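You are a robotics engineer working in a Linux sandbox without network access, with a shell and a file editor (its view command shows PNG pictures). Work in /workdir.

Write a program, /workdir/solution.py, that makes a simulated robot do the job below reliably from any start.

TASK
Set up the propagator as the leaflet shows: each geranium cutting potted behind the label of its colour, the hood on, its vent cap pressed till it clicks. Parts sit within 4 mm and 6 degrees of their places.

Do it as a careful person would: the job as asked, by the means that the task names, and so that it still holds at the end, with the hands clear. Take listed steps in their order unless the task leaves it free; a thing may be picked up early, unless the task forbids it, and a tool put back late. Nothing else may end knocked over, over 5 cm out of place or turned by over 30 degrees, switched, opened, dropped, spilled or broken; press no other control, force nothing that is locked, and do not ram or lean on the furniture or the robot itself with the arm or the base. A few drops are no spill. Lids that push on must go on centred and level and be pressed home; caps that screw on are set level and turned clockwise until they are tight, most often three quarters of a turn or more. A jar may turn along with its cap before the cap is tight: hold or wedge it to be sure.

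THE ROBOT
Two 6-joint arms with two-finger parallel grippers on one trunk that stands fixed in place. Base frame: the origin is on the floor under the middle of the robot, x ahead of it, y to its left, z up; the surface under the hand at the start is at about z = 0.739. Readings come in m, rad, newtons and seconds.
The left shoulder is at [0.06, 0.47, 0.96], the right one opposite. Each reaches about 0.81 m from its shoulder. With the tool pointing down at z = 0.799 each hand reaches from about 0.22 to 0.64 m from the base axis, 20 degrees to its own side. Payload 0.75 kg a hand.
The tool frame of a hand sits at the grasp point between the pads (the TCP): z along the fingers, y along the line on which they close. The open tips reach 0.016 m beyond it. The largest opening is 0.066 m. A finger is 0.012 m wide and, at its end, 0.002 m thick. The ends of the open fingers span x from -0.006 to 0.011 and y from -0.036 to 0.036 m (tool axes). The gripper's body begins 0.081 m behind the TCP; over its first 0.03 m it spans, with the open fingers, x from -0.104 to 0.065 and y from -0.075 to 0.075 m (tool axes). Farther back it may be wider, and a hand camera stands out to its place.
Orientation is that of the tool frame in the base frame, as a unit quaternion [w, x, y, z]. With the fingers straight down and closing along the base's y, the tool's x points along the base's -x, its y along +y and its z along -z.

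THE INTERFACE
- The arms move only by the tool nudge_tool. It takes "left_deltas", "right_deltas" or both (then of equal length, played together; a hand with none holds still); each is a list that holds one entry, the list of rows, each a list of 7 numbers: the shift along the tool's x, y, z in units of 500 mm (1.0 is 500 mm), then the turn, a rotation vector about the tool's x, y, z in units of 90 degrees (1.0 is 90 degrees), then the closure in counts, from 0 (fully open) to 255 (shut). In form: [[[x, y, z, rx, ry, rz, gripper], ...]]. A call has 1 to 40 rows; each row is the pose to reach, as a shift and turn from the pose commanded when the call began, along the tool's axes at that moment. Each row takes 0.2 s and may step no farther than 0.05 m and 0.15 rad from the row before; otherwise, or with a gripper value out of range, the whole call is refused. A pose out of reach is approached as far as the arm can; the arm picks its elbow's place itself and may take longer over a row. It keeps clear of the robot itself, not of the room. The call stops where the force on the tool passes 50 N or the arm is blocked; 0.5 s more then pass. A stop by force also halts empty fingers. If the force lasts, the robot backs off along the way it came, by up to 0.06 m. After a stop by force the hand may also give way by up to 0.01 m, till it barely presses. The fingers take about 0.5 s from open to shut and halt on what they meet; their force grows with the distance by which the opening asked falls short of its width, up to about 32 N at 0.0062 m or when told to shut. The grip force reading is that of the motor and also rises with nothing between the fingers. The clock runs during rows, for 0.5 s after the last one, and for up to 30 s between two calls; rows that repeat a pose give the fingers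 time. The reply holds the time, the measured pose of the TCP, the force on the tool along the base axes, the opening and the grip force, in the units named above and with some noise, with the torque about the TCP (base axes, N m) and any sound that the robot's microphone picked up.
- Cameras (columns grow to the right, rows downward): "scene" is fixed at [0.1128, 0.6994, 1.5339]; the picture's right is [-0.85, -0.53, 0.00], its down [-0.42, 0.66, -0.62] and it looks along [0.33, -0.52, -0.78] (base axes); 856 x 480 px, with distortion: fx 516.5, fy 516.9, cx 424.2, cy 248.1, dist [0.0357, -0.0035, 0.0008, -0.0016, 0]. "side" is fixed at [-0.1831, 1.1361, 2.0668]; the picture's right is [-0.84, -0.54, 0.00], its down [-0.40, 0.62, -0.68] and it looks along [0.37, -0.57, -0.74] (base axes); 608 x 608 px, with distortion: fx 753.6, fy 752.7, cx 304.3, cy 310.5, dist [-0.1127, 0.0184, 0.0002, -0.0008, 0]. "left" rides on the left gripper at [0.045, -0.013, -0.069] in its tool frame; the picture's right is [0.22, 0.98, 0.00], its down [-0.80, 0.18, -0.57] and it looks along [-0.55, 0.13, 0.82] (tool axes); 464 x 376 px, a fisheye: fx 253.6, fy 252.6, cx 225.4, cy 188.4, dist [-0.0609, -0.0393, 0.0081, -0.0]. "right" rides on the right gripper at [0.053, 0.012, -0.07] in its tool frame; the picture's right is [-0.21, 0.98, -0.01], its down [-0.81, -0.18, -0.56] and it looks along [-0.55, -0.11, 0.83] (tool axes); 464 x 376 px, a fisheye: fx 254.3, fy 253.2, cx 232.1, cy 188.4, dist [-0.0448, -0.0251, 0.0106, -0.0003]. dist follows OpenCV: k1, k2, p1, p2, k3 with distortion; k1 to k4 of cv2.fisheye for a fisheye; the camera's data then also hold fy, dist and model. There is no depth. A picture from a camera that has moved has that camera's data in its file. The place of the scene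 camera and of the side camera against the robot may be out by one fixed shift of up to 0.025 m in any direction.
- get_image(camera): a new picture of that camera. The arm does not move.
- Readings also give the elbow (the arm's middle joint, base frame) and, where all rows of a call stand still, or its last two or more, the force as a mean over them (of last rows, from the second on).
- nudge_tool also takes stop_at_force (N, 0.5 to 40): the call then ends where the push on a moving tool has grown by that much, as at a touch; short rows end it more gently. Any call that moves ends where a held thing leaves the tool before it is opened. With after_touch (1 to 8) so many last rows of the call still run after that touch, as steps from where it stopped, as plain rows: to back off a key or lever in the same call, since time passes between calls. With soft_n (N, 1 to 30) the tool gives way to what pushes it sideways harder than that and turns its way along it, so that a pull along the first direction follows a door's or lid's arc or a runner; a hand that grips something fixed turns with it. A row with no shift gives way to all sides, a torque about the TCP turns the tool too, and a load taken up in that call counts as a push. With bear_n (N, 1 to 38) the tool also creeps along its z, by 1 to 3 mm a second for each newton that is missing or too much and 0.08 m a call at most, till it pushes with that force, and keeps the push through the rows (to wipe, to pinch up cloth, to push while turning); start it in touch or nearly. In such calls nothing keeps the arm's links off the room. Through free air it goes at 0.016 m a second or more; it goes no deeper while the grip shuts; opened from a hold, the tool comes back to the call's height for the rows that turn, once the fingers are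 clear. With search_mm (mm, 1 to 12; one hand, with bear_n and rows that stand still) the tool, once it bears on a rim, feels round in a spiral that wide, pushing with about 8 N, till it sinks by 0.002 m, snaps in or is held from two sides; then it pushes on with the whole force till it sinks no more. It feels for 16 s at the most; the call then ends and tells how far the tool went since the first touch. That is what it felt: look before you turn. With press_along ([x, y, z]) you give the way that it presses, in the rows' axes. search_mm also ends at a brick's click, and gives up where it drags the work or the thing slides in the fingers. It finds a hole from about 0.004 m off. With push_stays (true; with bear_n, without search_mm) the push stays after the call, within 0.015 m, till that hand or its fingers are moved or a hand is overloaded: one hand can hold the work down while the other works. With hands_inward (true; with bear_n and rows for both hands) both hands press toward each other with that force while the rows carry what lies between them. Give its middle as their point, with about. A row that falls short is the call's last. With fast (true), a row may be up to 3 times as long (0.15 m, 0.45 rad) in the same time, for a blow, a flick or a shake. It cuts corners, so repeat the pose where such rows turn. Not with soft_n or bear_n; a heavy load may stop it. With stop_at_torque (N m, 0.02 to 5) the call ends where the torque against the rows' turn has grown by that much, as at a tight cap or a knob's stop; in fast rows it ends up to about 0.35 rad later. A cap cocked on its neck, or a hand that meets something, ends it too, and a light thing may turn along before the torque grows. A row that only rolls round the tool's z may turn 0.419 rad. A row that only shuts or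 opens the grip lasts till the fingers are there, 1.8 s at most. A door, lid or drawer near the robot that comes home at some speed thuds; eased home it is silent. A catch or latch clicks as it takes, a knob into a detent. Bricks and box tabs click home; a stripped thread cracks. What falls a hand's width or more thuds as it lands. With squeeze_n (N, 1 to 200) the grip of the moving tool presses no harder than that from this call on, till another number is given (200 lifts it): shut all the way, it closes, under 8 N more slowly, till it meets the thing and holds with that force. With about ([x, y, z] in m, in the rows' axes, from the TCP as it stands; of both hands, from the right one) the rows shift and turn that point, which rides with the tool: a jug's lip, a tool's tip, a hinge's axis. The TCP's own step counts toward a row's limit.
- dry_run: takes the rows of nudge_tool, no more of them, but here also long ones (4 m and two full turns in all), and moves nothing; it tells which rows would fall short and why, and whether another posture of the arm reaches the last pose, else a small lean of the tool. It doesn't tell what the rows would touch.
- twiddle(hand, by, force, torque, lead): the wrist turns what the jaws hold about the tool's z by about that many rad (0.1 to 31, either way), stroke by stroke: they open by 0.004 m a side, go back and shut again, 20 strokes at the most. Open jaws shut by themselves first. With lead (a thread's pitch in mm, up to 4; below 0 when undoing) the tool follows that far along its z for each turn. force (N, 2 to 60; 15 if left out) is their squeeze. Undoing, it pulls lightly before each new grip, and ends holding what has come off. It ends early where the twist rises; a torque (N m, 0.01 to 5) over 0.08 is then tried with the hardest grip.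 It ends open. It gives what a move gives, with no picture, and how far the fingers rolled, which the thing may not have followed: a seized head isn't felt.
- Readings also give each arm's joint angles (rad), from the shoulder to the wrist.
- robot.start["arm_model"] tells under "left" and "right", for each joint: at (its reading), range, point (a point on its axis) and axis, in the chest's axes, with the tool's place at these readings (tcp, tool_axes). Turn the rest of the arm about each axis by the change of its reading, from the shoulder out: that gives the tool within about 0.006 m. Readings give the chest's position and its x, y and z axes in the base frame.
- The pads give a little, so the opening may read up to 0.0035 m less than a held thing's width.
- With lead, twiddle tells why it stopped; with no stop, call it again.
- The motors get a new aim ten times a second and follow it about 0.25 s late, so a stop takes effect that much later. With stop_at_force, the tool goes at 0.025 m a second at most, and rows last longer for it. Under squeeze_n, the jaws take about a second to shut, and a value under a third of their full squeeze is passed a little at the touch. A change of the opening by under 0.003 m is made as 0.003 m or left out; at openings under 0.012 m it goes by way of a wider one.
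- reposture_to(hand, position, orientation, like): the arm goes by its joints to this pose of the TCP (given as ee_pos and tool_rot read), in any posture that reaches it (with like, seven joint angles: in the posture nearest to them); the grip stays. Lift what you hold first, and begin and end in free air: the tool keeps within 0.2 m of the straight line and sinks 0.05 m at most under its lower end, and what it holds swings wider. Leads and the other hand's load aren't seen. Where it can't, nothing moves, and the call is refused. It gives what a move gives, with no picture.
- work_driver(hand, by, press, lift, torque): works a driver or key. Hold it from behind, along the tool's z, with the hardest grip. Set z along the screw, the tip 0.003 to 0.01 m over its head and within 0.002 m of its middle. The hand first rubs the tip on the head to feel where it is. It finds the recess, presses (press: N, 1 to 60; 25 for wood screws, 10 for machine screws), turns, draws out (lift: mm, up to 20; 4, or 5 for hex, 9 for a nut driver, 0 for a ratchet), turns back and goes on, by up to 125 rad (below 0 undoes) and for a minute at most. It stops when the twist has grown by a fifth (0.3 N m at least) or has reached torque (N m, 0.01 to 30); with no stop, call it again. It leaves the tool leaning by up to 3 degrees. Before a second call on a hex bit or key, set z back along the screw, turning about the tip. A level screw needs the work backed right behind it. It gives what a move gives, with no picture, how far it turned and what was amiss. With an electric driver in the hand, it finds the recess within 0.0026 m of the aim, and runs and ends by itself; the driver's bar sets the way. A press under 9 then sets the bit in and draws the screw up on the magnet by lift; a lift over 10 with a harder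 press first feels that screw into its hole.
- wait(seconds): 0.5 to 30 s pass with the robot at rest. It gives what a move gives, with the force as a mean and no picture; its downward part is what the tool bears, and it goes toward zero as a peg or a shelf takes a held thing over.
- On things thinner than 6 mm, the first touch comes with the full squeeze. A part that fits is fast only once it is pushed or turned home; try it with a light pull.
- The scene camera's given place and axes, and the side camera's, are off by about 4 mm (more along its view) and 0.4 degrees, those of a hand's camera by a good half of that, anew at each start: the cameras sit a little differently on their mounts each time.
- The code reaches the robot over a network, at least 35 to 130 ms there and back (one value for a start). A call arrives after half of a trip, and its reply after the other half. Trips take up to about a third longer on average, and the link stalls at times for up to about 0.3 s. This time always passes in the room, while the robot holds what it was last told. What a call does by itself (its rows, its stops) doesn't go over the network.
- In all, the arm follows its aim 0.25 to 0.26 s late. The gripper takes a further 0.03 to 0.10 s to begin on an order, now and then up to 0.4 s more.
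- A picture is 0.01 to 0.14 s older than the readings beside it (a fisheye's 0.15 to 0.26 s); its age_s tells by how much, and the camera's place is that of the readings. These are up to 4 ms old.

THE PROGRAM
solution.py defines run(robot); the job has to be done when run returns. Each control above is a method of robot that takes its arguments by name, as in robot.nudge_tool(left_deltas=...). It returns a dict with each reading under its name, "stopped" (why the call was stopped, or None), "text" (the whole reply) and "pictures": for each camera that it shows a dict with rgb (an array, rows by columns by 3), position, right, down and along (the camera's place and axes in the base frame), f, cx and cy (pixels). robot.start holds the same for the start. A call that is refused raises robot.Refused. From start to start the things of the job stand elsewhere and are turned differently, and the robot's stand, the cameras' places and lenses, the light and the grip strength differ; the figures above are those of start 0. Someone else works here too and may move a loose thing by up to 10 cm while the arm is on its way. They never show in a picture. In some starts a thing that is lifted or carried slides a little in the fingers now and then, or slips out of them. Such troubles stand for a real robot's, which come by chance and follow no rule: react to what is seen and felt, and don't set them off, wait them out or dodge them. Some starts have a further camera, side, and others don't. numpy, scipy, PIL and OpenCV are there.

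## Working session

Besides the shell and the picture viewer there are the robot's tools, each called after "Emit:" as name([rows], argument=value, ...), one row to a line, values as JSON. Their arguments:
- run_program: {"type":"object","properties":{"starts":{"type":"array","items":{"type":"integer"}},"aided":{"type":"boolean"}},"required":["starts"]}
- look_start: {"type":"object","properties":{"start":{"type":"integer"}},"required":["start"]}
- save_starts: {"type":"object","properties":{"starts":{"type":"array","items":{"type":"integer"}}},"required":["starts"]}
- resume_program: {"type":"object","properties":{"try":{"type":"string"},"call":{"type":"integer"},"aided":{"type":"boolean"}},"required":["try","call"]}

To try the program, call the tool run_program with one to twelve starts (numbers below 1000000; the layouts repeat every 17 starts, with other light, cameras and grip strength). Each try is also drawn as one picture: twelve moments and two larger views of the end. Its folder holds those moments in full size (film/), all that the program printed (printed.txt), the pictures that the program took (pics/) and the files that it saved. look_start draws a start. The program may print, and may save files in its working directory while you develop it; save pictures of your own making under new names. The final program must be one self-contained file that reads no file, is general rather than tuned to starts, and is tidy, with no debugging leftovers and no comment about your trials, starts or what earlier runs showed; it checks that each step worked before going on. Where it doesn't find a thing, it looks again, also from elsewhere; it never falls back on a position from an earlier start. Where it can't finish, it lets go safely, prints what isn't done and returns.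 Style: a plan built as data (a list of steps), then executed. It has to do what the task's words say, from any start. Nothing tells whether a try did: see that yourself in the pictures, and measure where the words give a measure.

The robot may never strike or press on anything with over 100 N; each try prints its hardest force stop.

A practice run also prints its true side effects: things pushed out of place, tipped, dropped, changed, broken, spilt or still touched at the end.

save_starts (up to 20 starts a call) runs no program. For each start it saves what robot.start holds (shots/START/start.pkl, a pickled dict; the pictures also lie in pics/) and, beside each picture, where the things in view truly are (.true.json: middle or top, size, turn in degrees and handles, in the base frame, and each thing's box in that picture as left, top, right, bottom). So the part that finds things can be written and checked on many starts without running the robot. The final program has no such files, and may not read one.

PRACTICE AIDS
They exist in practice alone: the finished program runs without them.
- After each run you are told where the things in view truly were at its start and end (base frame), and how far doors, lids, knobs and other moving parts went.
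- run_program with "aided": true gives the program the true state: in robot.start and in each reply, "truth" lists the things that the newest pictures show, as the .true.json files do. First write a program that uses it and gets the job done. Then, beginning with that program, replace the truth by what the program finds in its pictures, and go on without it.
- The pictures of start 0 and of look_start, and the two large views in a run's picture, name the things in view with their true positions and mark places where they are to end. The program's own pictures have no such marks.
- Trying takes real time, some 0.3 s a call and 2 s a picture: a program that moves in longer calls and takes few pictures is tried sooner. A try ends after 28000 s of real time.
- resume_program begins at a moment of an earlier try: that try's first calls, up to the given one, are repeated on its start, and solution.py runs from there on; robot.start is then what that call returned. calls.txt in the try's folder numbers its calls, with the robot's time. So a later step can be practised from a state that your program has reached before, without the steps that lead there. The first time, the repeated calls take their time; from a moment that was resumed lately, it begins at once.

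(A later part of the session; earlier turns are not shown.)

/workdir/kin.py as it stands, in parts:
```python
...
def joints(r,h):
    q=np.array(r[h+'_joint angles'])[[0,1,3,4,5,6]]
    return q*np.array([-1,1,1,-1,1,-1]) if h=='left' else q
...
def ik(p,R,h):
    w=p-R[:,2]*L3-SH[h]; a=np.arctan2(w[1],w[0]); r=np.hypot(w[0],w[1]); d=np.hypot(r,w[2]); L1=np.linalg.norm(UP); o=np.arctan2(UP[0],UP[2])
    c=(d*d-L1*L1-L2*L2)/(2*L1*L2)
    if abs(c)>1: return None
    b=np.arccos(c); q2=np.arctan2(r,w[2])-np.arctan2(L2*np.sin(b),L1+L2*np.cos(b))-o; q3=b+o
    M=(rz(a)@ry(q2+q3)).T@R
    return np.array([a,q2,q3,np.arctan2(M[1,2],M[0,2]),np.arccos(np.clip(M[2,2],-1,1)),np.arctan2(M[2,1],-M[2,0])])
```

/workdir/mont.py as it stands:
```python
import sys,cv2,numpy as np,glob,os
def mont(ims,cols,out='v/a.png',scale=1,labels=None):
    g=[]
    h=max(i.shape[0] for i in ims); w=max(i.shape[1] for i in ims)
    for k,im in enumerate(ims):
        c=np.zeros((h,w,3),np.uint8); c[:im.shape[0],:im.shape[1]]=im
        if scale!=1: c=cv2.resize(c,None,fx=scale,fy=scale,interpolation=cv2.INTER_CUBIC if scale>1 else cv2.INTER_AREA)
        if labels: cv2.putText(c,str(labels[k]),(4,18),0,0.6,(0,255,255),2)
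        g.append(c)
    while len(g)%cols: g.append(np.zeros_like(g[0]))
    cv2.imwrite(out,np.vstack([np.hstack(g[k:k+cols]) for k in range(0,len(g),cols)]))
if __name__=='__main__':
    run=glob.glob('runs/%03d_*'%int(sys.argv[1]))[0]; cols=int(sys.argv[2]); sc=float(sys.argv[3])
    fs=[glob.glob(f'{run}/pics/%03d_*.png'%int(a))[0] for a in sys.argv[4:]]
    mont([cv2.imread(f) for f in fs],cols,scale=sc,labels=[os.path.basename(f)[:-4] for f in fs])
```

Emit:
run_program(starts=[15,2,14], aided=true)

```text
start 15: the program ran to its end; ended at 302 s after 208 calls; force stops 0; side effects: none; picture: runs/003_start15/film.png
truly, at the start (base frame, m): propagator base middle [0.488, 0.087, 0.768], turned 95.0 degrees; pot grid middle [0.334, 0.103, 0.749], turned -89.0 degrees; clay pot middle [0.316, 0.305, 0.771], turned -75.0 degrees; red geranium cutting middle [0.384, -0.209, 0.794], turned -177.0 degrees; red plant label middle [0.549, 0.495, 0.781], turned -72.0 degrees; clay pot middle [0.354, 0.438, 0.771], turned -89.0 degrees; white geranium cutting middle [0.543, -0.199, 0.794], turned -89.0 degrees; white plant label middle [0.576, 0.412, 0.781], turned 106.0 degrees; clay pot middle [0.443, 0.357, 0.771], turned -86.0 degrees; pink geranium cutting middle [0.372, -0.084, 0.794], turned 138.0 degrees; pink plant label middle [0.603, 0.363, 0.781], turned -73.0 degrees; clay pot middle [0.483, 0.458, 0.771], turned -89.0 degrees; purple geranium cutting middle [0.485, -0.109, 0.794], turned -101.0 degrees; purple plant label middle [0.596, 0.437, 0.781], turned 112.0 degrees; clear hood middle [0.652, 0.129, 0.801], turned -85.0 degrees; vent cap middle [0.651, -0.135, 0.754], turned -95.0 degrees
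truly, at the end (base frame, m): propagator base middle [0.488, 0.087, 0.768], turned 95.0 degrees; pot grid middle [0.334, 0.103, 0.749], turned -89.0 degrees; clay pot middle [0.316, 0.305, 0.771], turned -75.0 degrees; red geranium cutting middle [0.384, -0.209, 0.794], turned -177.0 degrees; red plant label middle [0.549, 0.495, 0.781], turned -72.0 degrees; clay pot middle [0.354, 0.438, 0.771], turned -89.0 degrees; white geranium cutting middle [0.543, -0.199, 0.794], turned -89.0 degrees; white plant label middle [0.576, 0.412, 0.781], turned 106.0 degrees; clay pot middle [0.443, 0.357, 0.771], turned -86.0 degrees; pink geranium cutting middle [0.372, -0.084, 0.794], turned 138.0 degrees; pink plant label middle [0.603, 0.363, 0.781], turned -73.0 degrees; clay pot middle [0.483, 0.458, 0.771], turned -89.0 degrees; purple geranium cutting middle [0.485, -0.109, 0.794], turned -101.0 degrees; purple plant label middle [0.596, 0.437, 0.781], turned 112.0 degrees; clear hood middle [0.652, 0.129, 0.801], turned -85.0 degrees; vent cap middle [0.651, -0.135, 0.754], turned -95.0 degrees
e': 'pink geranium cutting', 'centre': [0.372, -0.084, 0.794], 'size': [0.046, 0.046, 0.098], 'yaw': 138.0, 'tilt': 0, 'foot_top_z': [0.746, 0.843]}, {'name': 'pink plant label', 'centre': [0.603, 0.363, 0.781], 'size': [0.017, 0.003, 0.06], 'yaw': -73.0, 'tilt': 0, 'foot_top_z': [0.751, 0.811]}, {'name': 'clay pot', 'centre': [0.483, 0.458, 0.771], 'size': [0.055, 0.055, 0.05], 'yaw': -89.0, 'tilt': 0, 'foot_top_z': [0.746, 0.796]}, {'name': 'purple geranium cutting', 'centre': [0.485, -0.109, 0.794], 'size': [0.046, 0.047, 0.098], 'yaw': -101.0, 'tilt': 0, 'foot_top_z': [0.746, 0.843]}, {'name': 'purple plant label', 'centre': [0.596, 0.437, 0.781], 'size': [0.017, 0.003, 0.06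], 'yaw': 112.0, 'tilt': 0, 'foot_top_z': [0.751, 0.811]}, {'name': 'clear hood', 'centre': [0.652, 0.129, 0.801], 'size': [0.283, 0.11, 0.111], 'yaw': -85.0, 'tilt': 0, 'foot_top_z': [0.746, 0.857]}, {'name': 'vent cap', 'centre': [0.651, -0.135, 0.754], 'size': [0.031, 0.031, 0.017], 'yaw': -95.0, 'tilt': 0, 'foot_top_z': [0.746, 0.763]}], 'pictures': {}}
t: 1.7
left_ee_pos: [0.345, 0.0783, 1.0356]
left_tool_rot: [-0.005, 0.0, 1.0, 0.005]
left_ft_force: [-0.8, -0.1, 0.8]
left_ft_torque: [0.08, 0.0, -0.02]
left_finger_gap: 0.066
left_finger_force: 0.1
left_joint angles: [0.941, 0.471, 0.0, 0.981, 0.002, 1.703, 0.941]
left_elbow: [0.1719, 0.3171, 1.1999]
right_ee_pos: [0.3011, -0.4491, 0.9957]
right_tool_rot: [-0.011, -0.001, 1.0, -0.001]
right_ft_force: [7.9, 2.2, 2.2]
right_ft_torque: [-0.03, 0.19, 0.04]
right_finger_gap: 0.066
right_finger_force: 0.0
right_joint angles: [0.086, -0.347, 0.0, 2.143, 0.0, 1.368, 0.084]
right_elbow: [0.0141, -0.4741, 1.262]
chest position: [-0.0002, 0.0001, 0.9601]
chest axes: [[1.0, -0.0001, 0.0], [0.0001, 1.0, 0.0], [0.0, 0.0, 1.0]]
t: 4.5
left_ee_pos: [0.3322, 0.7499, 1.0067]
left_tool_rot: [-0.013, 0.001, 1.0, -0.013]
left_ft_force: [7.2, 6.6, 2.3]
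left_ft_torque: [-0.17, 0.13, 0.07]
left_finger_gap: 0.066
left_finger_force: 0.0
left_joint angles: [-0.799, 0.14, 0.0, 1.574, -0.002, 1.464, -0.801]
left_elbow: [0.1301, 0.542, 1.2488]
right_ee_pos: [0.3007, -0.4494, 0.9955]
right_tool_rot: [-0.011, -0.001, 1.0, -0.001]
right_ft_force: [7.2, 1.7, 3.5]
right_ft_torque: [-0.04, 0.17, -0.03]
right_finger_gap: 0.066
right_finger_force: 0.0
right_joint angles: [0.086, -0.347, 0.0, 2.145, 0.0, 1.368, 0.082]
right_elbow: [0.0141, -0.4741, 1.262]
chest position: [-0.0002, 0.0001, 0.9601]
chest axes: [[1.0, 0.0001, 0.0], [-0.0001, 1.0, 0.0], [0.0, 0.0, 1.0]]

start 2: the program ran to its end; ended at 327 s after 213 calls; force stops 0; side effects: none; picture: runs/003_start2/film.png
truly, at the start (base frame, m): propagator base middle [0.464, 0.041, 0.754], turned -107.0 degrees; pot grid middle [0.318, 0.101, 0.736], turned 88.0 degrees; clay pot middle [0.323, 0.297, 0.756], turned -73.0 degrees; red geranium cutting middle [0.358, -0.245, 0.779], turned -78.0 degrees; red plant label middle [0.52, 0.389, 0.767], turned 125.0 degrees; clay pot middle [0.33, 0.394, 0.756], turned -100.0 degrees; white geranium cutting middle [0.407, -0.302, 0.779], turned -90.0 degrees; white plant label middle [0.532, 0.357, 0.767], turned 115.0 degrees; clay pot middle [0.439, 0.252, 0.756], turned -93.0 degrees; pink geranium cutting middle [0.45, -0.211, 0.779], turned -113.0 degrees; pink plant label middle [0.574, 0.324, 0.767], turned 101.0 degrees; clay pot middle [0.414, 0.328, 0.756], turned -80.0 degrees; purple geranium cutting middle [0.327, -0.085, 0.779], turned -99.0 degrees; purple plant label middle [0.586, 0.269, 0.767], turned 113.0 degrees; clear hood middle [0.616, 0.019, 0.786], turned -101.0 degrees;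 vent cap middle [0.536, -0.202, 0.741], turned -103.0 degrees
truly, at the end (base frame, m): propagator base middle [0.464, 0.041, 0.754], turned -107.0 degrees; pot grid middle [0.318, 0.101, 0.736], turned 88.0 degrees; clay pot middle [0.323, 0.297, 0.756], turned -73.0 degrees; red geranium cutting middle [0.358, -0.245, 0.779], turned -78.0 degrees; red plant label middle [0.52, 0.389, 0.767], turned 125.0 degrees; clay pot middle [0.33, 0.394, 0.756], turned -100.0 degrees; white geranium cutting middle [0.407, -0.302, 0.779], turned -90.0 degrees; white plant label middle [0.532, 0.357, 0.767], turned 115.0 degrees; clay pot middle [0.439, 0.252, 0.756], turned -93.0 degrees; pink geranium cutting middle [0.45, -0.211, 0.779], turned -113.0 degrees; pink plant label middle [0.574, 0.324, 0.767], turned 101.0 degrees; clay pot middle [0.414, 0.328, 0.756], turned -80.0 degrees; purple geranium cutting middle [0.327, -0.085, 0.779], turned -99.0 degrees; purple plant label middle [0.586, 0.269, 0.767], turned 113.0 degrees; clear hood middle [0.616, 0.019, 0.786], turned -101.0 degrees; vent cap middle [0.536, -0.202, 0.741], turned -103.0 degrees
 {'name': 'pink geranium cutting', 'centre': [0.45, -0.211, 0.779], 'size': [0.044, 0.044, 0.094], 'yaw': -113.0, 'tilt': 0, 'foot_top_z': [0.732, 0.826]}, {'name': 'pink plant label', 'centre': [0.574, 0.324, 0.767], 'size': [0.017, 0.003, 0.058], 'yaw': 101.0, 'tilt': 0, 'foot_top_z': [0.738, 0.795]}, {'name': 'clay pot', 'centre': [0.414, 0.328, 0.756], 'size': [0.053, 0.053, 0.048], 'yaw': -80.0, 'tilt': 0, 'foot_top_z': [0.732, 0.781]}, {'name': 'purple geranium cutting', 'centre': [0.327, -0.085, 0.779], 'size': [0.044, 0.045, 0.094], 'yaw': -99.0, 'tilt': 0, 'foot_top_z': [0.732, 0.826]}, {'name': 'purple plant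 label', 'centre': [0.586, 0.269, 0.767], 'size': [0.017, 0.003, 0.058], 'yaw': 113.0, 'tilt': 0, 'foot_top_z': [0.738, 0.795]}, {'name': 'clear hood', 'centre': [0.616, 0.019, 0.786], 'size': [0.273, 0.106, 0.107], 'yaw': -101.0, 'tilt': 0, 'foot_top_z': [0.732, 0.839]}, {'name': 'vent cap', 'centre': [0.536, -0.202, 0.741], 'size': [0.03, 0.03, 0.017], 'yaw': -103.0, 'tilt': 0, 'foot_top_z': [0.732, 0.749]}], 'pictures': {}}
t: 1.5
left_ee_pos: [0.3894, 0.6243, 1.0332]
left_tool_rot: [-0.016, 0.0, 1.0, -0.008]
left_ft_force: [-0.1, -0.8, 0.1]
left_ft_torque: [0.0, 0.09, 0.02]
left_finger_gap: 0.0661
left_finger_force: 0.1
left_joint angles: [-0.438, 0.04, 0.0, 1.613, 0.0, 1.524, -0.44]
left_elbow: [0.125, 0.5002, 1.2571]
right_ee_pos: [0.301, -0.4485, 0.9956]
right_tool_rot: [-0.011, 0.0, 1.0, -0.003]
right_ft_force: [5.8, 0.3, 1.2]
right_ft_torque: [0.04, 0.24, -0.03]
right_finger_gap: 0.0661
right_finger_force: 0.0
right_joint angles: [0.091, -0.346, 0.0, 2.143, -0.002, 1.368, 0.091]
right_elbow: [0.015, -0.474, 1.262]
chest position: [-0.0001, 0.0, 0.9599]
chest axes: [[1.0, 0.0, 0.0], [0.0, 1.0, 0.0], [0.0, 0.0, 1.0]]
t: 2.7
left_ee_pos: [0.3287, 0.7457, 1.0151]
left_tool_rot: [-0.01, 0.002, 1.0, -0.008]
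left_ft_force: [-5.5, -6.1, -2.5]
left_ft_torque: [-0.23, 0.15, 0.04]
left_finger_gap: 0.0661
left_finger_force: 0.0
left_joint angles: [-0.798, 0.11, 0.0, 1.583, -0.003, 1.475, -0.799]
left_elbow: [0.124, 0.5359, 1.2519]
right_ee_pos: [0.3004, -0.4492, 0.9949]
right_tool_rot: [-0.011, 0.001, 1.0, -0.003]
right_ft_force: [5.8, 1.8, 3.0]
right_ft_torque: [-0.03, 0.18, -0.02]
right_finger_gap: 0.0661
right_finger_force: 0.1
right_joint angles: [0.087, -0.347, 0.0, 2.147, -0.002, 1.368, 0.089]
right_elbow: [0.0138, -0.4739, 1.2621]
chest position: [-0.0001, 0.0, 0.9599]
chest axes: [[1.0, 0.0001, 0.0], [-0.0001, 1.0, 0.0], [0.0, 0.0, 1.0]]

start 14: the program ran to its end; ended at 308 s after 213 calls; force stops 0; side effects: none; picture: runs/003_start14/film.png
truly, at the start (base frame, m): propagator base middle [0.539, 0.075, 0.765], turned -95.0 degrees; pot grid middle [0.385, 0.098, 0.746], turned -97.0 degrees; clay pot middle [0.366, 0.317, 0.767], turned -80.0 degrees; red geranium cutting middle [0.498, -0.181, 0.791], turned -86.0 degrees; red plant label middle [0.621, 0.424, 0.777], turned -121.0 degrees; clay pot middle [0.422, 0.485, 0.767], turned -57.0 degrees; white geranium cutting middle [0.329, -0.115, 0.791], turned -112.0 degrees; white plant label middle [0.608, 0.366, 0.777], turned 74.0 degrees; clay pot middle [0.495, 0.292, 0.767], turned -91.0 degrees; pink geranium cutting middle [0.449, -0.115, 0.791], turned -119.0 degrees; pink plant label middle [0.559, 0.303, 0.777], turned -95.0 degrees; clay pot middle [0.517, 0.365, 0.767], turned -97.0 degrees; purple geranium cutting middle [0.379, -0.169, 0.791], turned -97.0 degrees; purple plant label middle [0.595, 0.338, 0.777], turned 77.0 degrees; clear hood middle [0.708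, 0.061, 0.798], turned -100.0 degrees; vent cap middle [0.556, -0.212, 0.751], turned -136.0 degrees
truly, at the end (base frame, m): propagator base middle [0.539, 0.075, 0.765], turned -95.0 degrees; pot grid middle [0.385, 0.098, 0.746], turned -97.0 degrees; clay pot middle [0.366, 0.317, 0.767], turned -80.0 degrees; red geranium cutting middle [0.498, -0.181, 0.791], turned -86.0 degrees; red plant label middle [0.621, 0.424, 0.777], turned -121.0 degrees; clay pot middle [0.422, 0.485, 0.767], turned -57.0 degrees; white geranium cutting middle [0.329, -0.115, 0.791], turned -112.0 degrees; white plant label middle [0.608, 0.366, 0.777], turned 74.0 degrees; clay pot middle [0.495, 0.292, 0.767], turned -91.0 degrees; pink geranium cutting middle [0.449, -0.115, 0.791], turned -119.0 degrees; pink plant label middle [0.559, 0.303, 0.777], turned -95.0 degrees; clay pot middle [0.517, 0.365, 0.767], turned -97.0 degrees; purple geranium cutting middle [0.379, -0.169, 0.791], turned -97.0 degrees; purple plant label middle [0.595, 0.338, 0.777], turned 77.0 degrees; clear hood middle [0.708, 0.061, 0.798], turned -100.0 degrees; vent cap middle [0.556, -0.212, 0.751], turned -136.0 degrees
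name': 'pink geranium cutting', 'centre': [0.449, -0.115, 0.791], 'size': [0.046, 0.046, 0.099], 'yaw': -119.0, 'tilt': 0, 'foot_top_z': [0.742, 0.841]}, {'name': 'pink plant label', 'centre': [0.559, 0.303, 0.777], 'size': [0.018, 0.003, 0.061], 'yaw': -95.0, 'tilt': 0, 'foot_top_z': [0.747, 0.807]}, {'name': 'clay pot', 'centre': [0.517, 0.365, 0.767], 'size': [0.056, 0.056, 0.051], 'yaw': -97.0, 'tilt': 0, 'foot_top_z': [0.742, 0.793]}, {'name': 'purple geranium cutting', 'centre': [0.379, -0.169, 0.791], 'size': [0.046, 0.048, 0.099], 'yaw': -97.0, 'tilt': 0, 'foot_top_z': [0.742, 0.841]}, {'name': 'purple plant label', 'centre': [0.595, 0.338, 0.777], 'size': [0.018, 0.003, 0.061], 'yaw': 77.0, 'tilt': 0, 'foot_top_z': [0.747, 0.807]}, {'name': 'clear hood', 'centre': [0.708, 0.061, 0.798], 'size': [0.287, 0.111, 0.113], 'yaw': -100.0, 'tilt': 0, 'foot_top_z': [0.742, 0.854]}, {'name': 'vent cap', 'centre': [0.556, -0.212, 0.751], 'size': [0.031, 0.031, 0.018], 'yaw': -136.0, 'tilt': 0, 'foot_top_z': [0.742, 0.76]}], 'pictures': {}}
t: 1.5
left_ee_pos: [0.2801, 0.0773, 1.0874]
left_tool_rot: [-0.003, 0.0, 1.0, 0.005]
left_ft_force: [-2.6, 5.4, -4.6]
left_ft_torque: [-0.2, -0.08, 0.02]
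left_finger_gap: 0.0659
left_finger_force: 0.1
left_joint angles: [1.061, 0.354, 0.0, 0.993, 0.0, 1.806, 1.059]
left_elbow: [0.1381, 0.3302, 1.221]
right_ee_pos: [0.3007, -0.4489, 0.9945]
right_tool_rot: [-0.015, -0.001, 1.0, -0.002]
right_ft_force: [7.0, 1.7, 1.6]
right_ft_torque: [0.02, 0.25, -0.03]
right_finger_gap: 0.0659
right_finger_force: 0.1
right_joint angles: [0.089, -0.342, 0.0, 2.143, -0.002, 1.37, 0.086]
right_elbow: [0.0159, -0.474, 1.263]
chest position: [-0.0001, 0.0002, 0.96]
chest axes: [[1.0, -0.0001, 0.0], [0.0001, 1.0, 0.0], [0.0, 0.0, 1.0]]
t: 4.3
left_ee_pos: [0.3321, 0.75, 1.0061]
left_tool_rot: [-0.013, 0.001, 1.0, -0.014]
left_ft_force: [6.7, 7.1, 2.6]
left_ft_torque: [-0.18, 0.14, 0.0]
left_finger_gap: 0.0659
left_finger_force: 0.0
left_joint angles: [-0.799, 0.141, 0.0, 1.574, 0.0, 1.464, -0.801]
left_elbow: [0.1299, 0.543, 1.249]
right_ee_pos: [0.3003, -0.4494, 0.9942]
right_tool_rot: [-0.015, 0.0, 1.0, -0.002]
right_ft_force: [7.7, 1.0, 1.5]
right_ft_torque: [-0.01, 0.21, -0.06]
right_finger_gap: 0.0659
right_finger_force: 0.1
right_joint angles: [0.087, -0.342, 0.0, 2.145, -0.002, 1.37, 0.086]
right_elbow: [0.015, -0.4741, 1.2629]
chest position: [-0.0001, 0.0002, 0.96]
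chest axes: [[1.0, 0.0001, 0.0], [-0.0001, 1.0, 0.0], [0.0, 0.0, 1.0]]
```

```bash
cd /workdir; head -c 700 runs/003_start15/printed.txt; echo
python3 - <<'E'
import pickle,json,numpy as np
from kin import *
np.set_printoptions(precision=4,suppress=True,linewidth=220)
for s in (15,2):
  L=pickle.load(open(f'runs/003_start{s}/log.pkl','rb'))
  W=[i for i,l in enumerate(L) if l[0]=='wait']
  for w in W[::2]:
    Q=np.array([joints(L[i][2],'left') for i in range(w-33,w+2)]); C=np.array([ik(L[i][1][1],L[i][1][2],'left') for i in range(w-33,w)])
    print(s,C[0])
    for j in (0,1,2,4) if s==2 else range(6):
        print(' c',*['%3d'%round(x) for x in (C[:,j]-C[0,j])*1000]); print(j,'',*['%3d'%round(x) for x in (Q[:,j]-C[0,j])*1000])
    if s==2: break
E
```

```text
{'stopped': None, 'text': 'left hand would fall short: row 2 (row 2: the arm is stretched; short by 0.417 m and 0.0 rad; no clear posture reaches the last pose from here)', 'left hand would fall short': 'row 2 (row 2: the arm is stretched; short by 0.417 m and 0.0 rad; no clear posture reaches the last pose from here)', 'truth': [{'name': 'propagator base', 'centre': [0.488, 0.087, 0.768], 'size': [0.292, 0.118, 0.045], 'yaw': 95.0, 'tilt': 0, 'foot_top_z': [0.746, 0.791]}, {'name': 'pot grid', 'centre': [0.334, 0.103, 0.749], 'size': [0.272, 0.099, 0.008], 'yaw': -89.0, 'tilt': 0, 'foot_top_z': [0.746, 0.753]}, {'name': 'clay pot', 'centre': [0.316, 0.305, 0.771], 'size': [0.055, 0.055, 0.0
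15 [-0.5155  0.1292  2.0445 -0.      0.9678 -0.5155]
 c   0   2   4   6   8  10  12  14  16  14  12  10   8   6   4   2   0  -2  -4  -6  -8  -6  -4  -2   0   2   4   6   8  10  12  14  16
0    3   3   3   5   6   8  10  12  15  15  15  13  10  10   5   5   3  -2  -4  -4  -4  -4  -4  -2  -2  -1   1   6   6   6   6  10  13  13  13
 c   0  -6 -12 -18 -24 -30 -36 -42 -48 -42 -36 -30 -24 -18 -12  -6   0   6  12  18  24  18  12   6   0  -6 -12 -18 -24 -30 -36 -42 -48
1    7   7   7   7   7   4  -3 -10 -12 -12 -12 -12 -12 -12  -3  -2   0   9  16  23  26  26  26  26  26  26  25  19  12   4  -2 -10 -14 -14 -14
 c   0   5  10  15  20  25  30  35  40  35  30  25  20  15  10   5   0  -5 -10 -15 -20 -15 -10  -5   0   5  10  15  20  25  30  35  40
2    6   6   6  11  14  21  25  32  32  32  32  32  27  23  14  14  13   6  -3 -10 -10 -10 -10 -10  -5   1   4   8  14  23  25  32  34  35  35
 c   0   4   8  12  16  20  24  28  32  28  24  20  16  12   8   4   0  -4  -8 -12 -16 -12  -8  -4   0   4   8  12  16  20  24  28  32
3    0   2   9  10  12  17  21  26  26  26  24  21  21  14  14   9   3   3 -10 -10 -16 -14 -12  -9  -7   3   7  10  14  19  23  28  30  30  30
 c   0   5  10  15  20  25  30  35  40  35  30  25  20  15  10   5   0  -5 -10 -15 -20 -15 -10  -5   0   5  10  15  20  25  30  35  40
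4    1   1   9  11  18  20  23  27  41  41  36  29  27  22  20   9   2   1  -1  -5 -15 -15 -13  -8  -5   2   4  11  16  18  23  29  36  36  36
 c   0   4   8  12  16  20  24  28  32  28  24  20  16  12   8   4   0  -4  -8 -12 -16 -12  -8  -4   0   4   8  12  16  20  24  28  32
5    6   6   6  15  17  22  22  29  31  31  31  24  20  15  12   6   3  -4  -6  -6 -13 -13  -6   3   3   1   3  17  19  19  19  26  29  29  29
15 [-0.6947  0.7703  0.982   0.      1.3893 -0.6947]
 c   0   2   4   6   8  10  12  14  16  14  12  10   8   6   4   2   0  -2  -4  -6  -8  -6  -4  -2   0   2   4   6   8  10  12  14  16
0    4   4   4   4   6   7   7  13  14  14  14  13  11   7   7   4   4   0   0  -1  -5  -5  -5  -5  -3   0   2   4   4   7   9  11  14  14  14
 c   0  -6 -12 -18 -24 -30 -36 -42 -48 -42 -36 -30 -24 -18 -12  -6   0   6  12  18  24  18  12   6   0  -6 -12 -18 -24 -30 -36 -42 -48
1    8   8   8   8   7   7   7   5   3   1   1   1   1   3   3   3   8  22  24  33  36  36  36  36  36  36  36  29  28  17  10  10   3   3   3
 c   0   5  10  15  20  25  30  35  40  35  30  25  20  15  10   5   0  -5 -10 -15 -20 -15 -10  -5   0   5  10  15  20  25  30  35  40
2    8   8   9  11  15  18  27  36  36  36  36  30  29  22  18  15   9 -13 -13 -15 -17 -17 -15 -12  -5   8   9  16  18  25  30  32  36  36  36
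 c   0   4   8  12  16  20  24  28  32  28  24  20  16  12   8   4   0  -4  -8 -12 -16 -12  -8  -4   0   4   8  12  16  20  24  28  32
3    3   3   7  10  12  19  24  24  26  26  26  23  14  16  10   9   2   2  -7 -10 -10 -10 -10  -7   0   2   5   5  16  16  24  24  24  24  24
 c   0   5  10  15  20  25  30  35  40  35  30  25  20  15  10   5   0  -5 -10 -15 -20 -15 -10  -5   0   5  10  15  20  25  30  35  40
4    2   2   4  14  19  23  28  30  39  40  40  35  25  25  19  11   9   9   0  -5 -10 -10 -12  -3  -1   0  11  14  23  23  28  35  35  35  35
 c   0   4   8  12  16  20  24  28  32  28  24  20  16  12   8   4   0  -4  -8 -12 -16 -12  -8  -4   0   4   8  12  16  20  24  28  32
5    4   4   7   9  18  20  20  25  34  35  28  27  21  18  13  11   6   2   2  -7  -8  -8  -8  -8  -1   2  11   9  11  23  25  27  30  30  30
2 [-0.5155  0.1292  2.0445 -0.      0.9678 -0.5155]
 c   0   2   4   6   8  10  12  14  16  14  12  10   8   6   4   2   0  -2  -4  -6  -8  -6  -4  -2   0   2   4   6   8  10  12  14  16
0   -2  -2   1   5   6  10  10  12  17  17  15  13  10   8   8   1   1  -1  -4  -6  -6  -6  -6  -2  -1   1   1   5   6   6   8  13  17  17  17
 c   0  -6 -12 -18 -24 -30 -36 -42 -48 -42 -36 -30 -24 -18 -12  -6   0   6  12  18  24  18  12   6   0  -6 -12 -18 -24 -30 -36 -42 -48
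1   32  25  19  11   4   2  -7 -14 -17 -19 -19 -19 -17 -14  -7  -2   4  11  18  21  28  28  28  28  30  23  19  11   7  -2  -5 -10 -16 -16 -16
 c   0   5  10  15  20  25  30  35  40  35  30  25  20  15  10   5   0  -5 -10 -15 -20 -15 -10  -5   0   5  10  15  20  25  30  35  40
2   -3   2   6  14  20  21  28  34  37  39  35  32  25  25  18  16  11   4  -1  -3  -8  -8  -8  -8  -5   4   6  14  20  25  28  32  37  37  37
 c   0   5  10  15  20  25  30  35  40  35  30  25  20  15  10   5   0  -5 -10 -15 -20 -15 -10  -5   0   5  10  15  20  25  30  35  40
4    6   4  11  11  16  20  27  29  34  36  37  32  30  23  15  13   8   2   1 -10 -15 -15 -12 -10  -5  -1   8   9  11  20  23  34  36  36  36
```

```bash
cd /workdir
python3 - <<'E'
import cv2,numpy as np
from mont import mont
def c(n,x,y,w,h,z,g=1):
    im=cv2.imread(f'runs/002_start0/pics/{n}.png')[y:y+h,x:x+w]
    im=(255*(im/255.)**g).astype(np.uint8)
    return cv2.resize(im,None,fx=z,fy=z,interpolation=cv2.INTER_CUBIC)[::-1,::-1]
mont([c('020_left',100,130,230,230,3,.6),c('015_left',0,20,172,172,4,.6),c('009_left',270,230,138,138,5,.6),c('052_right',160,0,230,230,3,.8)],2)
E
```

```text
(no output)
```

View /workdir/v/a.png

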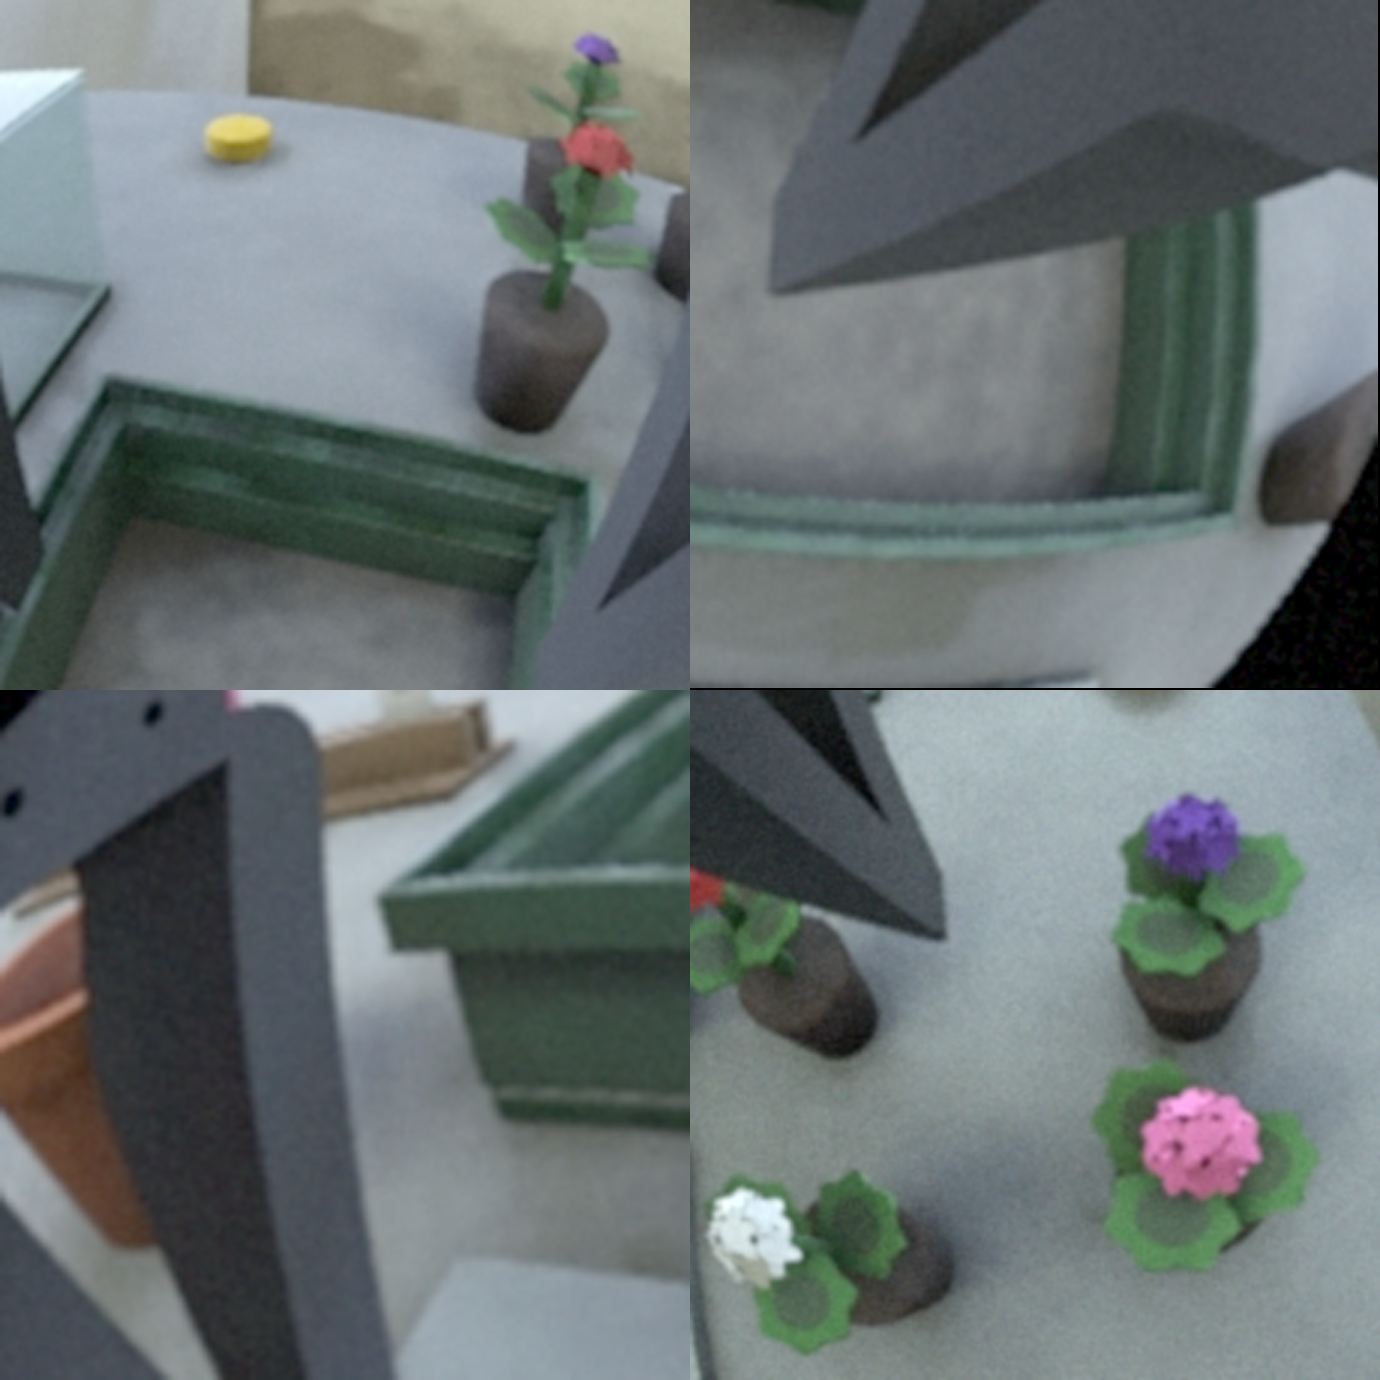

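```bash
cd /workdir; mkdir -p src; cat > src/10_geometry.py <<'E'
import math
from dataclasses import dataclass, field

import cv2
import numpy as np
from scipy.spatial import ConvexHull

MM = 0.001
DEG = math.pi / 180
X, Y, Z = np.eye(3)


# ---------------------------------------------------------------- poses (4 x 4)

def rotation(vector):
    return cv2.Rodrigues(np.asarray(vector, float))[0]


def rotation_vector(matrix):
    skew = 0.5 * np.array([matrix[2, 1] - matrix[1, 2], matrix[0, 2] - matrix[2, 0], matrix[1, 0] - matrix[0, 1]])
    if np.trace(matrix[:3, :3]) > 2.9999:
        return skew
    return cv2.Rodrigues(np.ascontiguousarray(matrix[:3, :3]))[0].ravel()


def pose(place=(0, 0, 0), axes=None):
    result = np.eye(4)
    result[:3, 3] = place
    if axes is not None:
        result[:3, :3] = axes
    return result


def turn(vector):
    return pose(axes=rotation(vector))


def twist(six):
    return pose(six[:3], rotation(six[3:]))


def inverse(frame):
    axes = frame[:3, :3].T
    return pose(-axes @ frame[:3, 3], axes)


def moved(frame, points):
    return np.asarray(points) @ frame[:3, :3].T + frame[:3, 3]


def raised(frame, height):
    return pose(Z * height) @ frame


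def heading(frame):
    return math.atan2(frame[1, 0], frame[0, 0])


def lean(frame):
    return math.acos(min(1.0, max(-1.0, frame[2, 2])))


def gap_between(a, b):
    """Distance and angle from one pose to another."""
    step = inverse(a) @ b
    return np.linalg.norm(step[:3, 3]), np.linalg.norm(rotation_vector(step))


def blend(a, b, share):
    step = inverse(a) @ b
    return a @ pose(step[:3, 3] * share, rotation(rotation_vector(step) * share))


def wrapped(angle, period=2 * math.pi):
    return (angle + period / 2) % period - period / 2


def unit(vectors):
    return vectors / (np.linalg.norm(vectors, axis=-1, keepdims=True) + 1e-12)


E
cat > src/20_solids.py <<'E'
# ---------------------------------------------------------------- shapes

def stroke(start, end, outward, count):
    """Edge samples on a straight line; each row holds point, tangent and outward direction."""
    start, end = np.asarray(start, float), np.asarray(end, float)
    share = (np.arange(count)[:, None] + 0.7) / (count + 0.4)
    return np.hstack([start + share * (end - start), np.tile([*unit(end - start), *outward], (count, 1))])


def circle(radius, height, count, middle=(0, 0), outward=1):
    angle = (np.arange(count) + 0.5) * 2 * math.pi / count
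    radial = np.stack([np.cos(angle), np.sin(angle), 0 * angle], 1)
    return np.hstack([radial * radius + [*middle, height], np.cross(Z, radial), radial * outward])


def rectangle(half, height, counts, middle=(0, 0), outward=1):
    middle = np.array([*middle, height])
    sides = []
    for along, across, count, length, width in ((X, Y, counts[0], *half), (Y, X, counts[1], *half[::-1])):
        for side in (-1, 1):
            centre = middle + across * side * width
            sides.append(stroke(centre - along * length, centre + along * length, across * side * outward, count))
    return np.vstack(sides)


class Hull:
    """A convex solid of one material. It hides what is behind it and is in the hand's way."""

    def __init__(self, material, corners):
        self.material = material
        self.corners = np.asarray(corners, float)
        self.planes = np.unique(ConvexHull(self.corners).equations.round(5), axis=0)

    def outline(self, eye):
        """Edge samples, and which of them lie on the outline as seen from the eye."""
        return np.zeros((0, 9)), np.zeros(0, bool)

    def entry(self, eye, rays, margin=0.0):
        """How far along each ray the solid begins (infinite where the ray misses it)."""
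        slope = rays @ self.planes[:, :3].T
        slope[np.abs(slope) < 1e-9] = 1e-9
        crossing = (margin - self.planes[:, :3] @ eye - self.planes[:, 3]) / slope
        first = np.where(slope < 0, crossing, 0).max(1)
        last = np.where(slope > 0, crossing, np.inf).min(1)
        return np.where(first < last, first, np.inf)

    def distance(self, points):
        return (points @ self.planes[:, :3].T + self.planes[:, 3]).max(-1)


class Box(Hull):
    def __init__(self, material, xs, ys, zs, counts=(0, 0, 0)):
        self.limits = np.sort([xs, ys, zs], axis=1)
        self.counts = counts
        super().__init__(material, [(x, y, z) for x in xs for y in ys for z in zs])

    def outline(self, eye):
        samples, shown = map(lambda empty: [empty], super().outline(eye))
        facing = np.stack([eye < self.limits[:, 0], eye > self.limits[:, 1]], 1)
        for axis in np.flatnonzero(self.counts):
            b, c = (axis + 1) % 3, (axis + 2) % 3
            for i, j in ((0, 0), (0, 1), (1, 0), (1, 1)):
                ends, outward = np.zeros((2, 3)), np.zeros(3)
                ends[:, axis], ends[:, b], ends[:, c] = self.limits[axis], self.limits[b, i], self.limits[c, j]
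                outward[[b, c]] = 2 * i - 1, 2 * j - 1
                samples.append(stroke(*ends, unit(outward), self.counts[axis]))
                shown.append(np.full(self.counts[axis], facing[b, i] != facing[c, j]))
        return np.vstack(samples), np.concatenate(shown)


class Cone(Hull):
    def __init__(self, material, radii, heights, counts=(0, 0)):
        self.radii, self.heights, self.counts = radii, heights, counts
        super().__init__(material, np.vstack([circle(r, z, 20)[:, :3] for r, z in zip(radii, heights)]))

    def outline(self, eye):
        if not self.counts[0]:
            return super().outline(eye)
        (r0, r1), (z0, z1) = self.radii, self.heights
        flare = (r1 - r0) / (z1 - z0)
        samples, shown = [], []
        for radius, height, side in ((r0, z0, -1), (r1, z1, 1)):
            ring = circle(radius, height, self.counts[0])
            wall_seen = ((eye - ring[:, :3]) * (ring[:, 6:] - flare * Z)).sum(1) > 0
            ring[:, 6:] = unit(ring[:, 6:] + side * Z)
            samples.append(ring)
            shown.append(wall_seen != (side * (eye[2] - height) > 0))
        cosine = (r0 + flare * (eye[2] - z0)) / (math.hypot(*eye[:2]) + 1e-9)
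        for side in (-1, 1):
            angle = math.atan2(eye[1], eye[0]) + side * math.acos(np.clip(cosine, -1, 1))
            radial = np.array([math.cos(angle), math.sin(angle), 0])
            samples.append(stroke(radial * r0 + Z * z0, radial * r1 + Z * z1, radial, self.counts[1]))
            shown.append(np.full(self.counts[1], abs(cosine) < 0.9))
        return np.vstack(samples), np.concatenate(shown)


E
cat > src/30_picture.py <<'E'
# ---------------------------------------------------------------- pictures

class Picture:
    """One camera picture with its lens model. Colours are logarithms, so gain and cast cancel in differences."""

    def __init__(self, name, data):
        self.name = name
        self.rgb = np.asarray(data["rgb"])
        self.focal = np.array([data["f"], data.get("fy", data["f"])], float)
        self.centre = np.array([data["cx"], data["cy"]], float)
        self.dist = np.r_[data.get("dist", []), np.zeros(5)][:5]
        self.fisheye = data.get("model") == "fisheye"
        left, _, right = np.linalg.svd(np.array([data["right"], data["down"], data["along"]], float).T)
        self.told = pose(data["position"], left @ right)
        self.colour = np.log(cv2.GaussianBlur(self.rgb.astype(np.float32), (0, 0), 0.6) + 16)
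        self.blurred = {}
        self.angles = np.linspace(0, 1.45 if self.fisheye else 0.9, 300)
        self.radii = np.maximum.accumulate(self._radius(self.angles))
        self.usable = self._usable_area()

    def _radius(self, angle):
        k = self.dist
        if self.fisheye:
            square = angle * angle
            return angle * (1 + square * (k[0] + square * (k[1] + square * (k[2] + square * k[3]))))
        slope = np.tan(np.minimum(angle, 0.9))
        square = slope * slope
        return slope * (1 + square * (k[0] + square * (k[1] + square * k[4])))

    def _usable_area(self):
        rows, columns = self.rgb.shape[:2]
        area = np.zeros((rows, columns), np.float32)
        area[3:-3, 3:-3] = 1
        if self.fisheye:
            v, u = np.mgrid[:rows, :columns]
            ring = np.hypot(u - self.centre[0], v - self.centre[1]).astype(int)
            lit = np.bincount(ring.ravel(), self.rgb.max(2).ravel() > 14) / np.maximum(1, np.bincount(ring.ravel()))
            area[ring > np.flatnonzero(lit > 0.5).max() - 7] = 0
        return area

    def project(self, points):
        """Pixels of points given in the camera's frame."""
        sideways = np.hypot(points[..., 0], points[..., 1]) + 1e-9
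        angle = np.arctan2(sideways, points[..., 2])
        radius = np.where(angle < self.angles[-1], self._radius(angle), 9.0)
        flat = points[..., :2] * (radius / sideways)[..., None]
        if not self.fisheye:
            skew = self.dist[[3, 2]]
            flat = flat * (1 + 2 * flat @ skew)[..., None] + (radius * radius)[..., None] * skew
        return flat * self.focal + self.centre

    def rays(self, pixels):
        """Unit directions, in the camera's frame, that pixels look along."""
        flat = (np.asarray(pixels, float) - self.centre) / self.focal
        if not self.fisheye:
            skew = self.dist[[3, 2]]
            flat = flat * (1 - 2 * flat @ skew)[..., None] - (flat * flat).sum(-1)[..., None] * skew
        angle = np.interp(np.linalg.norm(flat, axis=-1), self.radii, self.angles)[..., None]
        return np.concatenate([unit(flat) * np.sin(angle), np.cos(angle)], -1)

    def smooth(self, blur):
        if blur not in self.blurred:
            self.blurred[blur] = cv2.GaussianBlur(self.colour, (0, 0), blur) if blur else self.colour
        return self.blurred[blur]

    def shows(self, pixels):
        return lookup(self.usable, pixels) > 0.99


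def lookup(image, pixels):
    """Interpolated values of an image at an array of pixels."""
    flat = np.asarray(pixels, np.float32).reshape(-1, 2)
    padded = np.zeros((len(flat) // 1024 + 1, 1024, 2), np.float32)
    padded.reshape(-1, 2)[:len(flat)] = flat
    values = cv2.remap(image, padded, None, cv2.INTER_LINEAR, borderMode=cv2.BORDER_REPLICATE)
    return values.reshape(-1, *image.shape[2:])[:len(flat)].reshape(np.shape(pixels)[:-1] + image.shape[2:])


E
cat > off.py <<'E'
import pickle,json,sys,glob,time
for f in ('10_geometry','20_solids','30_picture'): exec(open(f'/workdir/src/{f}.py').read())
from mont import mont
np.set_printoptions(precision=3,suppress=True,linewidth=200)
def truthT(t):
    T=turn(Z*t['yaw']*DEG); T[:3,3]=t['centre']; return T
def boxfit(pic,truth,T0=None):
    """camera pose from truth boxes (dev only)"""
    from scipy.optimize import least_squares
    H,W=pic.rgb.shape[:2]; it=[]
    for t in truth:
        b=t.get('box') or t.get('boxes',{}).get(pic.name)
        if b is None or t['tilt']: continue
        P=moved(truthT(t),np.array([(x,y,z) for x in(-.5,.5) for y in(-.5,.5) for z in(-.5,.5)])*t['size'])
        it.append((P,np.array(b),t['name']))
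    def res(v):
        C=inverse(pic.told@twist(v)); r=[v[:3]/0.01,v[3:]/0.05]
        for P,b,n in it:
            u=pic.project(moved(C,P)); e=np.r_[u.min(0),u.max(0)]-b
            if b[0]>1 and b[1]>1 and b[2]<W-2 and b[3]<H-2: r.append((e[:2]+e[2:])/2*(1 if 'label' in n or 'cap' in n or 'grid' in n else .4))
        return np.concatenate(r)
    o=least_squares(res,np.zeros(6),loss='soft_l1'); return pic.told@twist(o.x),o
E
python3 - <<'E'
from off import *
L=pickle.load(open('runs/003_start15/log.pkl','rb'))
P=[(i,l) for i,l in enumerate(L) if l[0]=='pic']
print(P[3][1][2]['truth'][:2])
for i,l in P[:12]+P[40:46]:
    pic=Picture(l[1],l[2]['pictures'][l[1]]); T,o=boxfit(pic,l[2]['truth']); print(i,l[1],(T[:3,3]-pic.told[:3,3])*1000,pic.told[:3,:3]@o.x[3:]/DEG,len(o.fun),np.abs(o.fun[6:]).mean())
E
```

```text
[{'name': 'propagator base', 'centre': [0.488, 0.087, 0.768], 'size': [0.292, 0.118, 0.045], 'yaw': 95.0, 'tilt': 0, 'foot_top_z': [0.746, 0.791]}, {'name': 'pot grid', 'centre': [0.334, 0.103, 0.749], 'size': [0.272, 0.099, 0.008], 'yaw': -89.0, 'tilt': 0, 'foot_top_z': [0.746, 0.753]}]
3 scene [0. 0. 0.] [0. 0. 0.] 6 nan
4 side [0. 0. 0.] [0. 0. 0.] 6 nan
6 left [0. 0. 0.] [0. 0. 0.] 6 nan
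8 left [0. 0. 0.] [0. 0. 0.] 6 nan
10 left [0. 0. 0.] [0. 0. 0.] 6 nan
12 left [0. 0. 0.] [0. 0. 0.] 6 nan
15 left [0. 0. 0.] [0. 0. 0.] 6 nan
17 left [0. 0. 0.] [0. 0. 0.] 6 nan
19 left [0. 0. 0.] [0. 0. 0.] 6 nan
21 left [0. 0. 0.] [0. 0. 0.] 6 nan
24 left [0. 0. 0.] [0. 0. 0.] 6 nan
26 left [0. 0. 0.] [0. 0. 0.] 6 nan
161 right [0. 0. 0.] [0. 0. 0.] 6 nan
163 right [0. 0. 0.] [0. 0. 0.] 6 nan
165 right [0. 0. 0.] [0. 0. 0.] 6 nan
167 right [0. 0. 0.] [0. 0. 0.] 6 nan
169 right [0. 0. 0.] [0. 0. 0.] 6 nan
171 right [0. 0. 0.] [0. 0. 0.] 6 nan<stdin>:6: RuntimeWarning: Mean of empty slice.
numpy/_core/_methods.py:144: RuntimeWarning: invalid value encountered in scalar divide
  ret = ret.dtype.type(ret / rcount)
```

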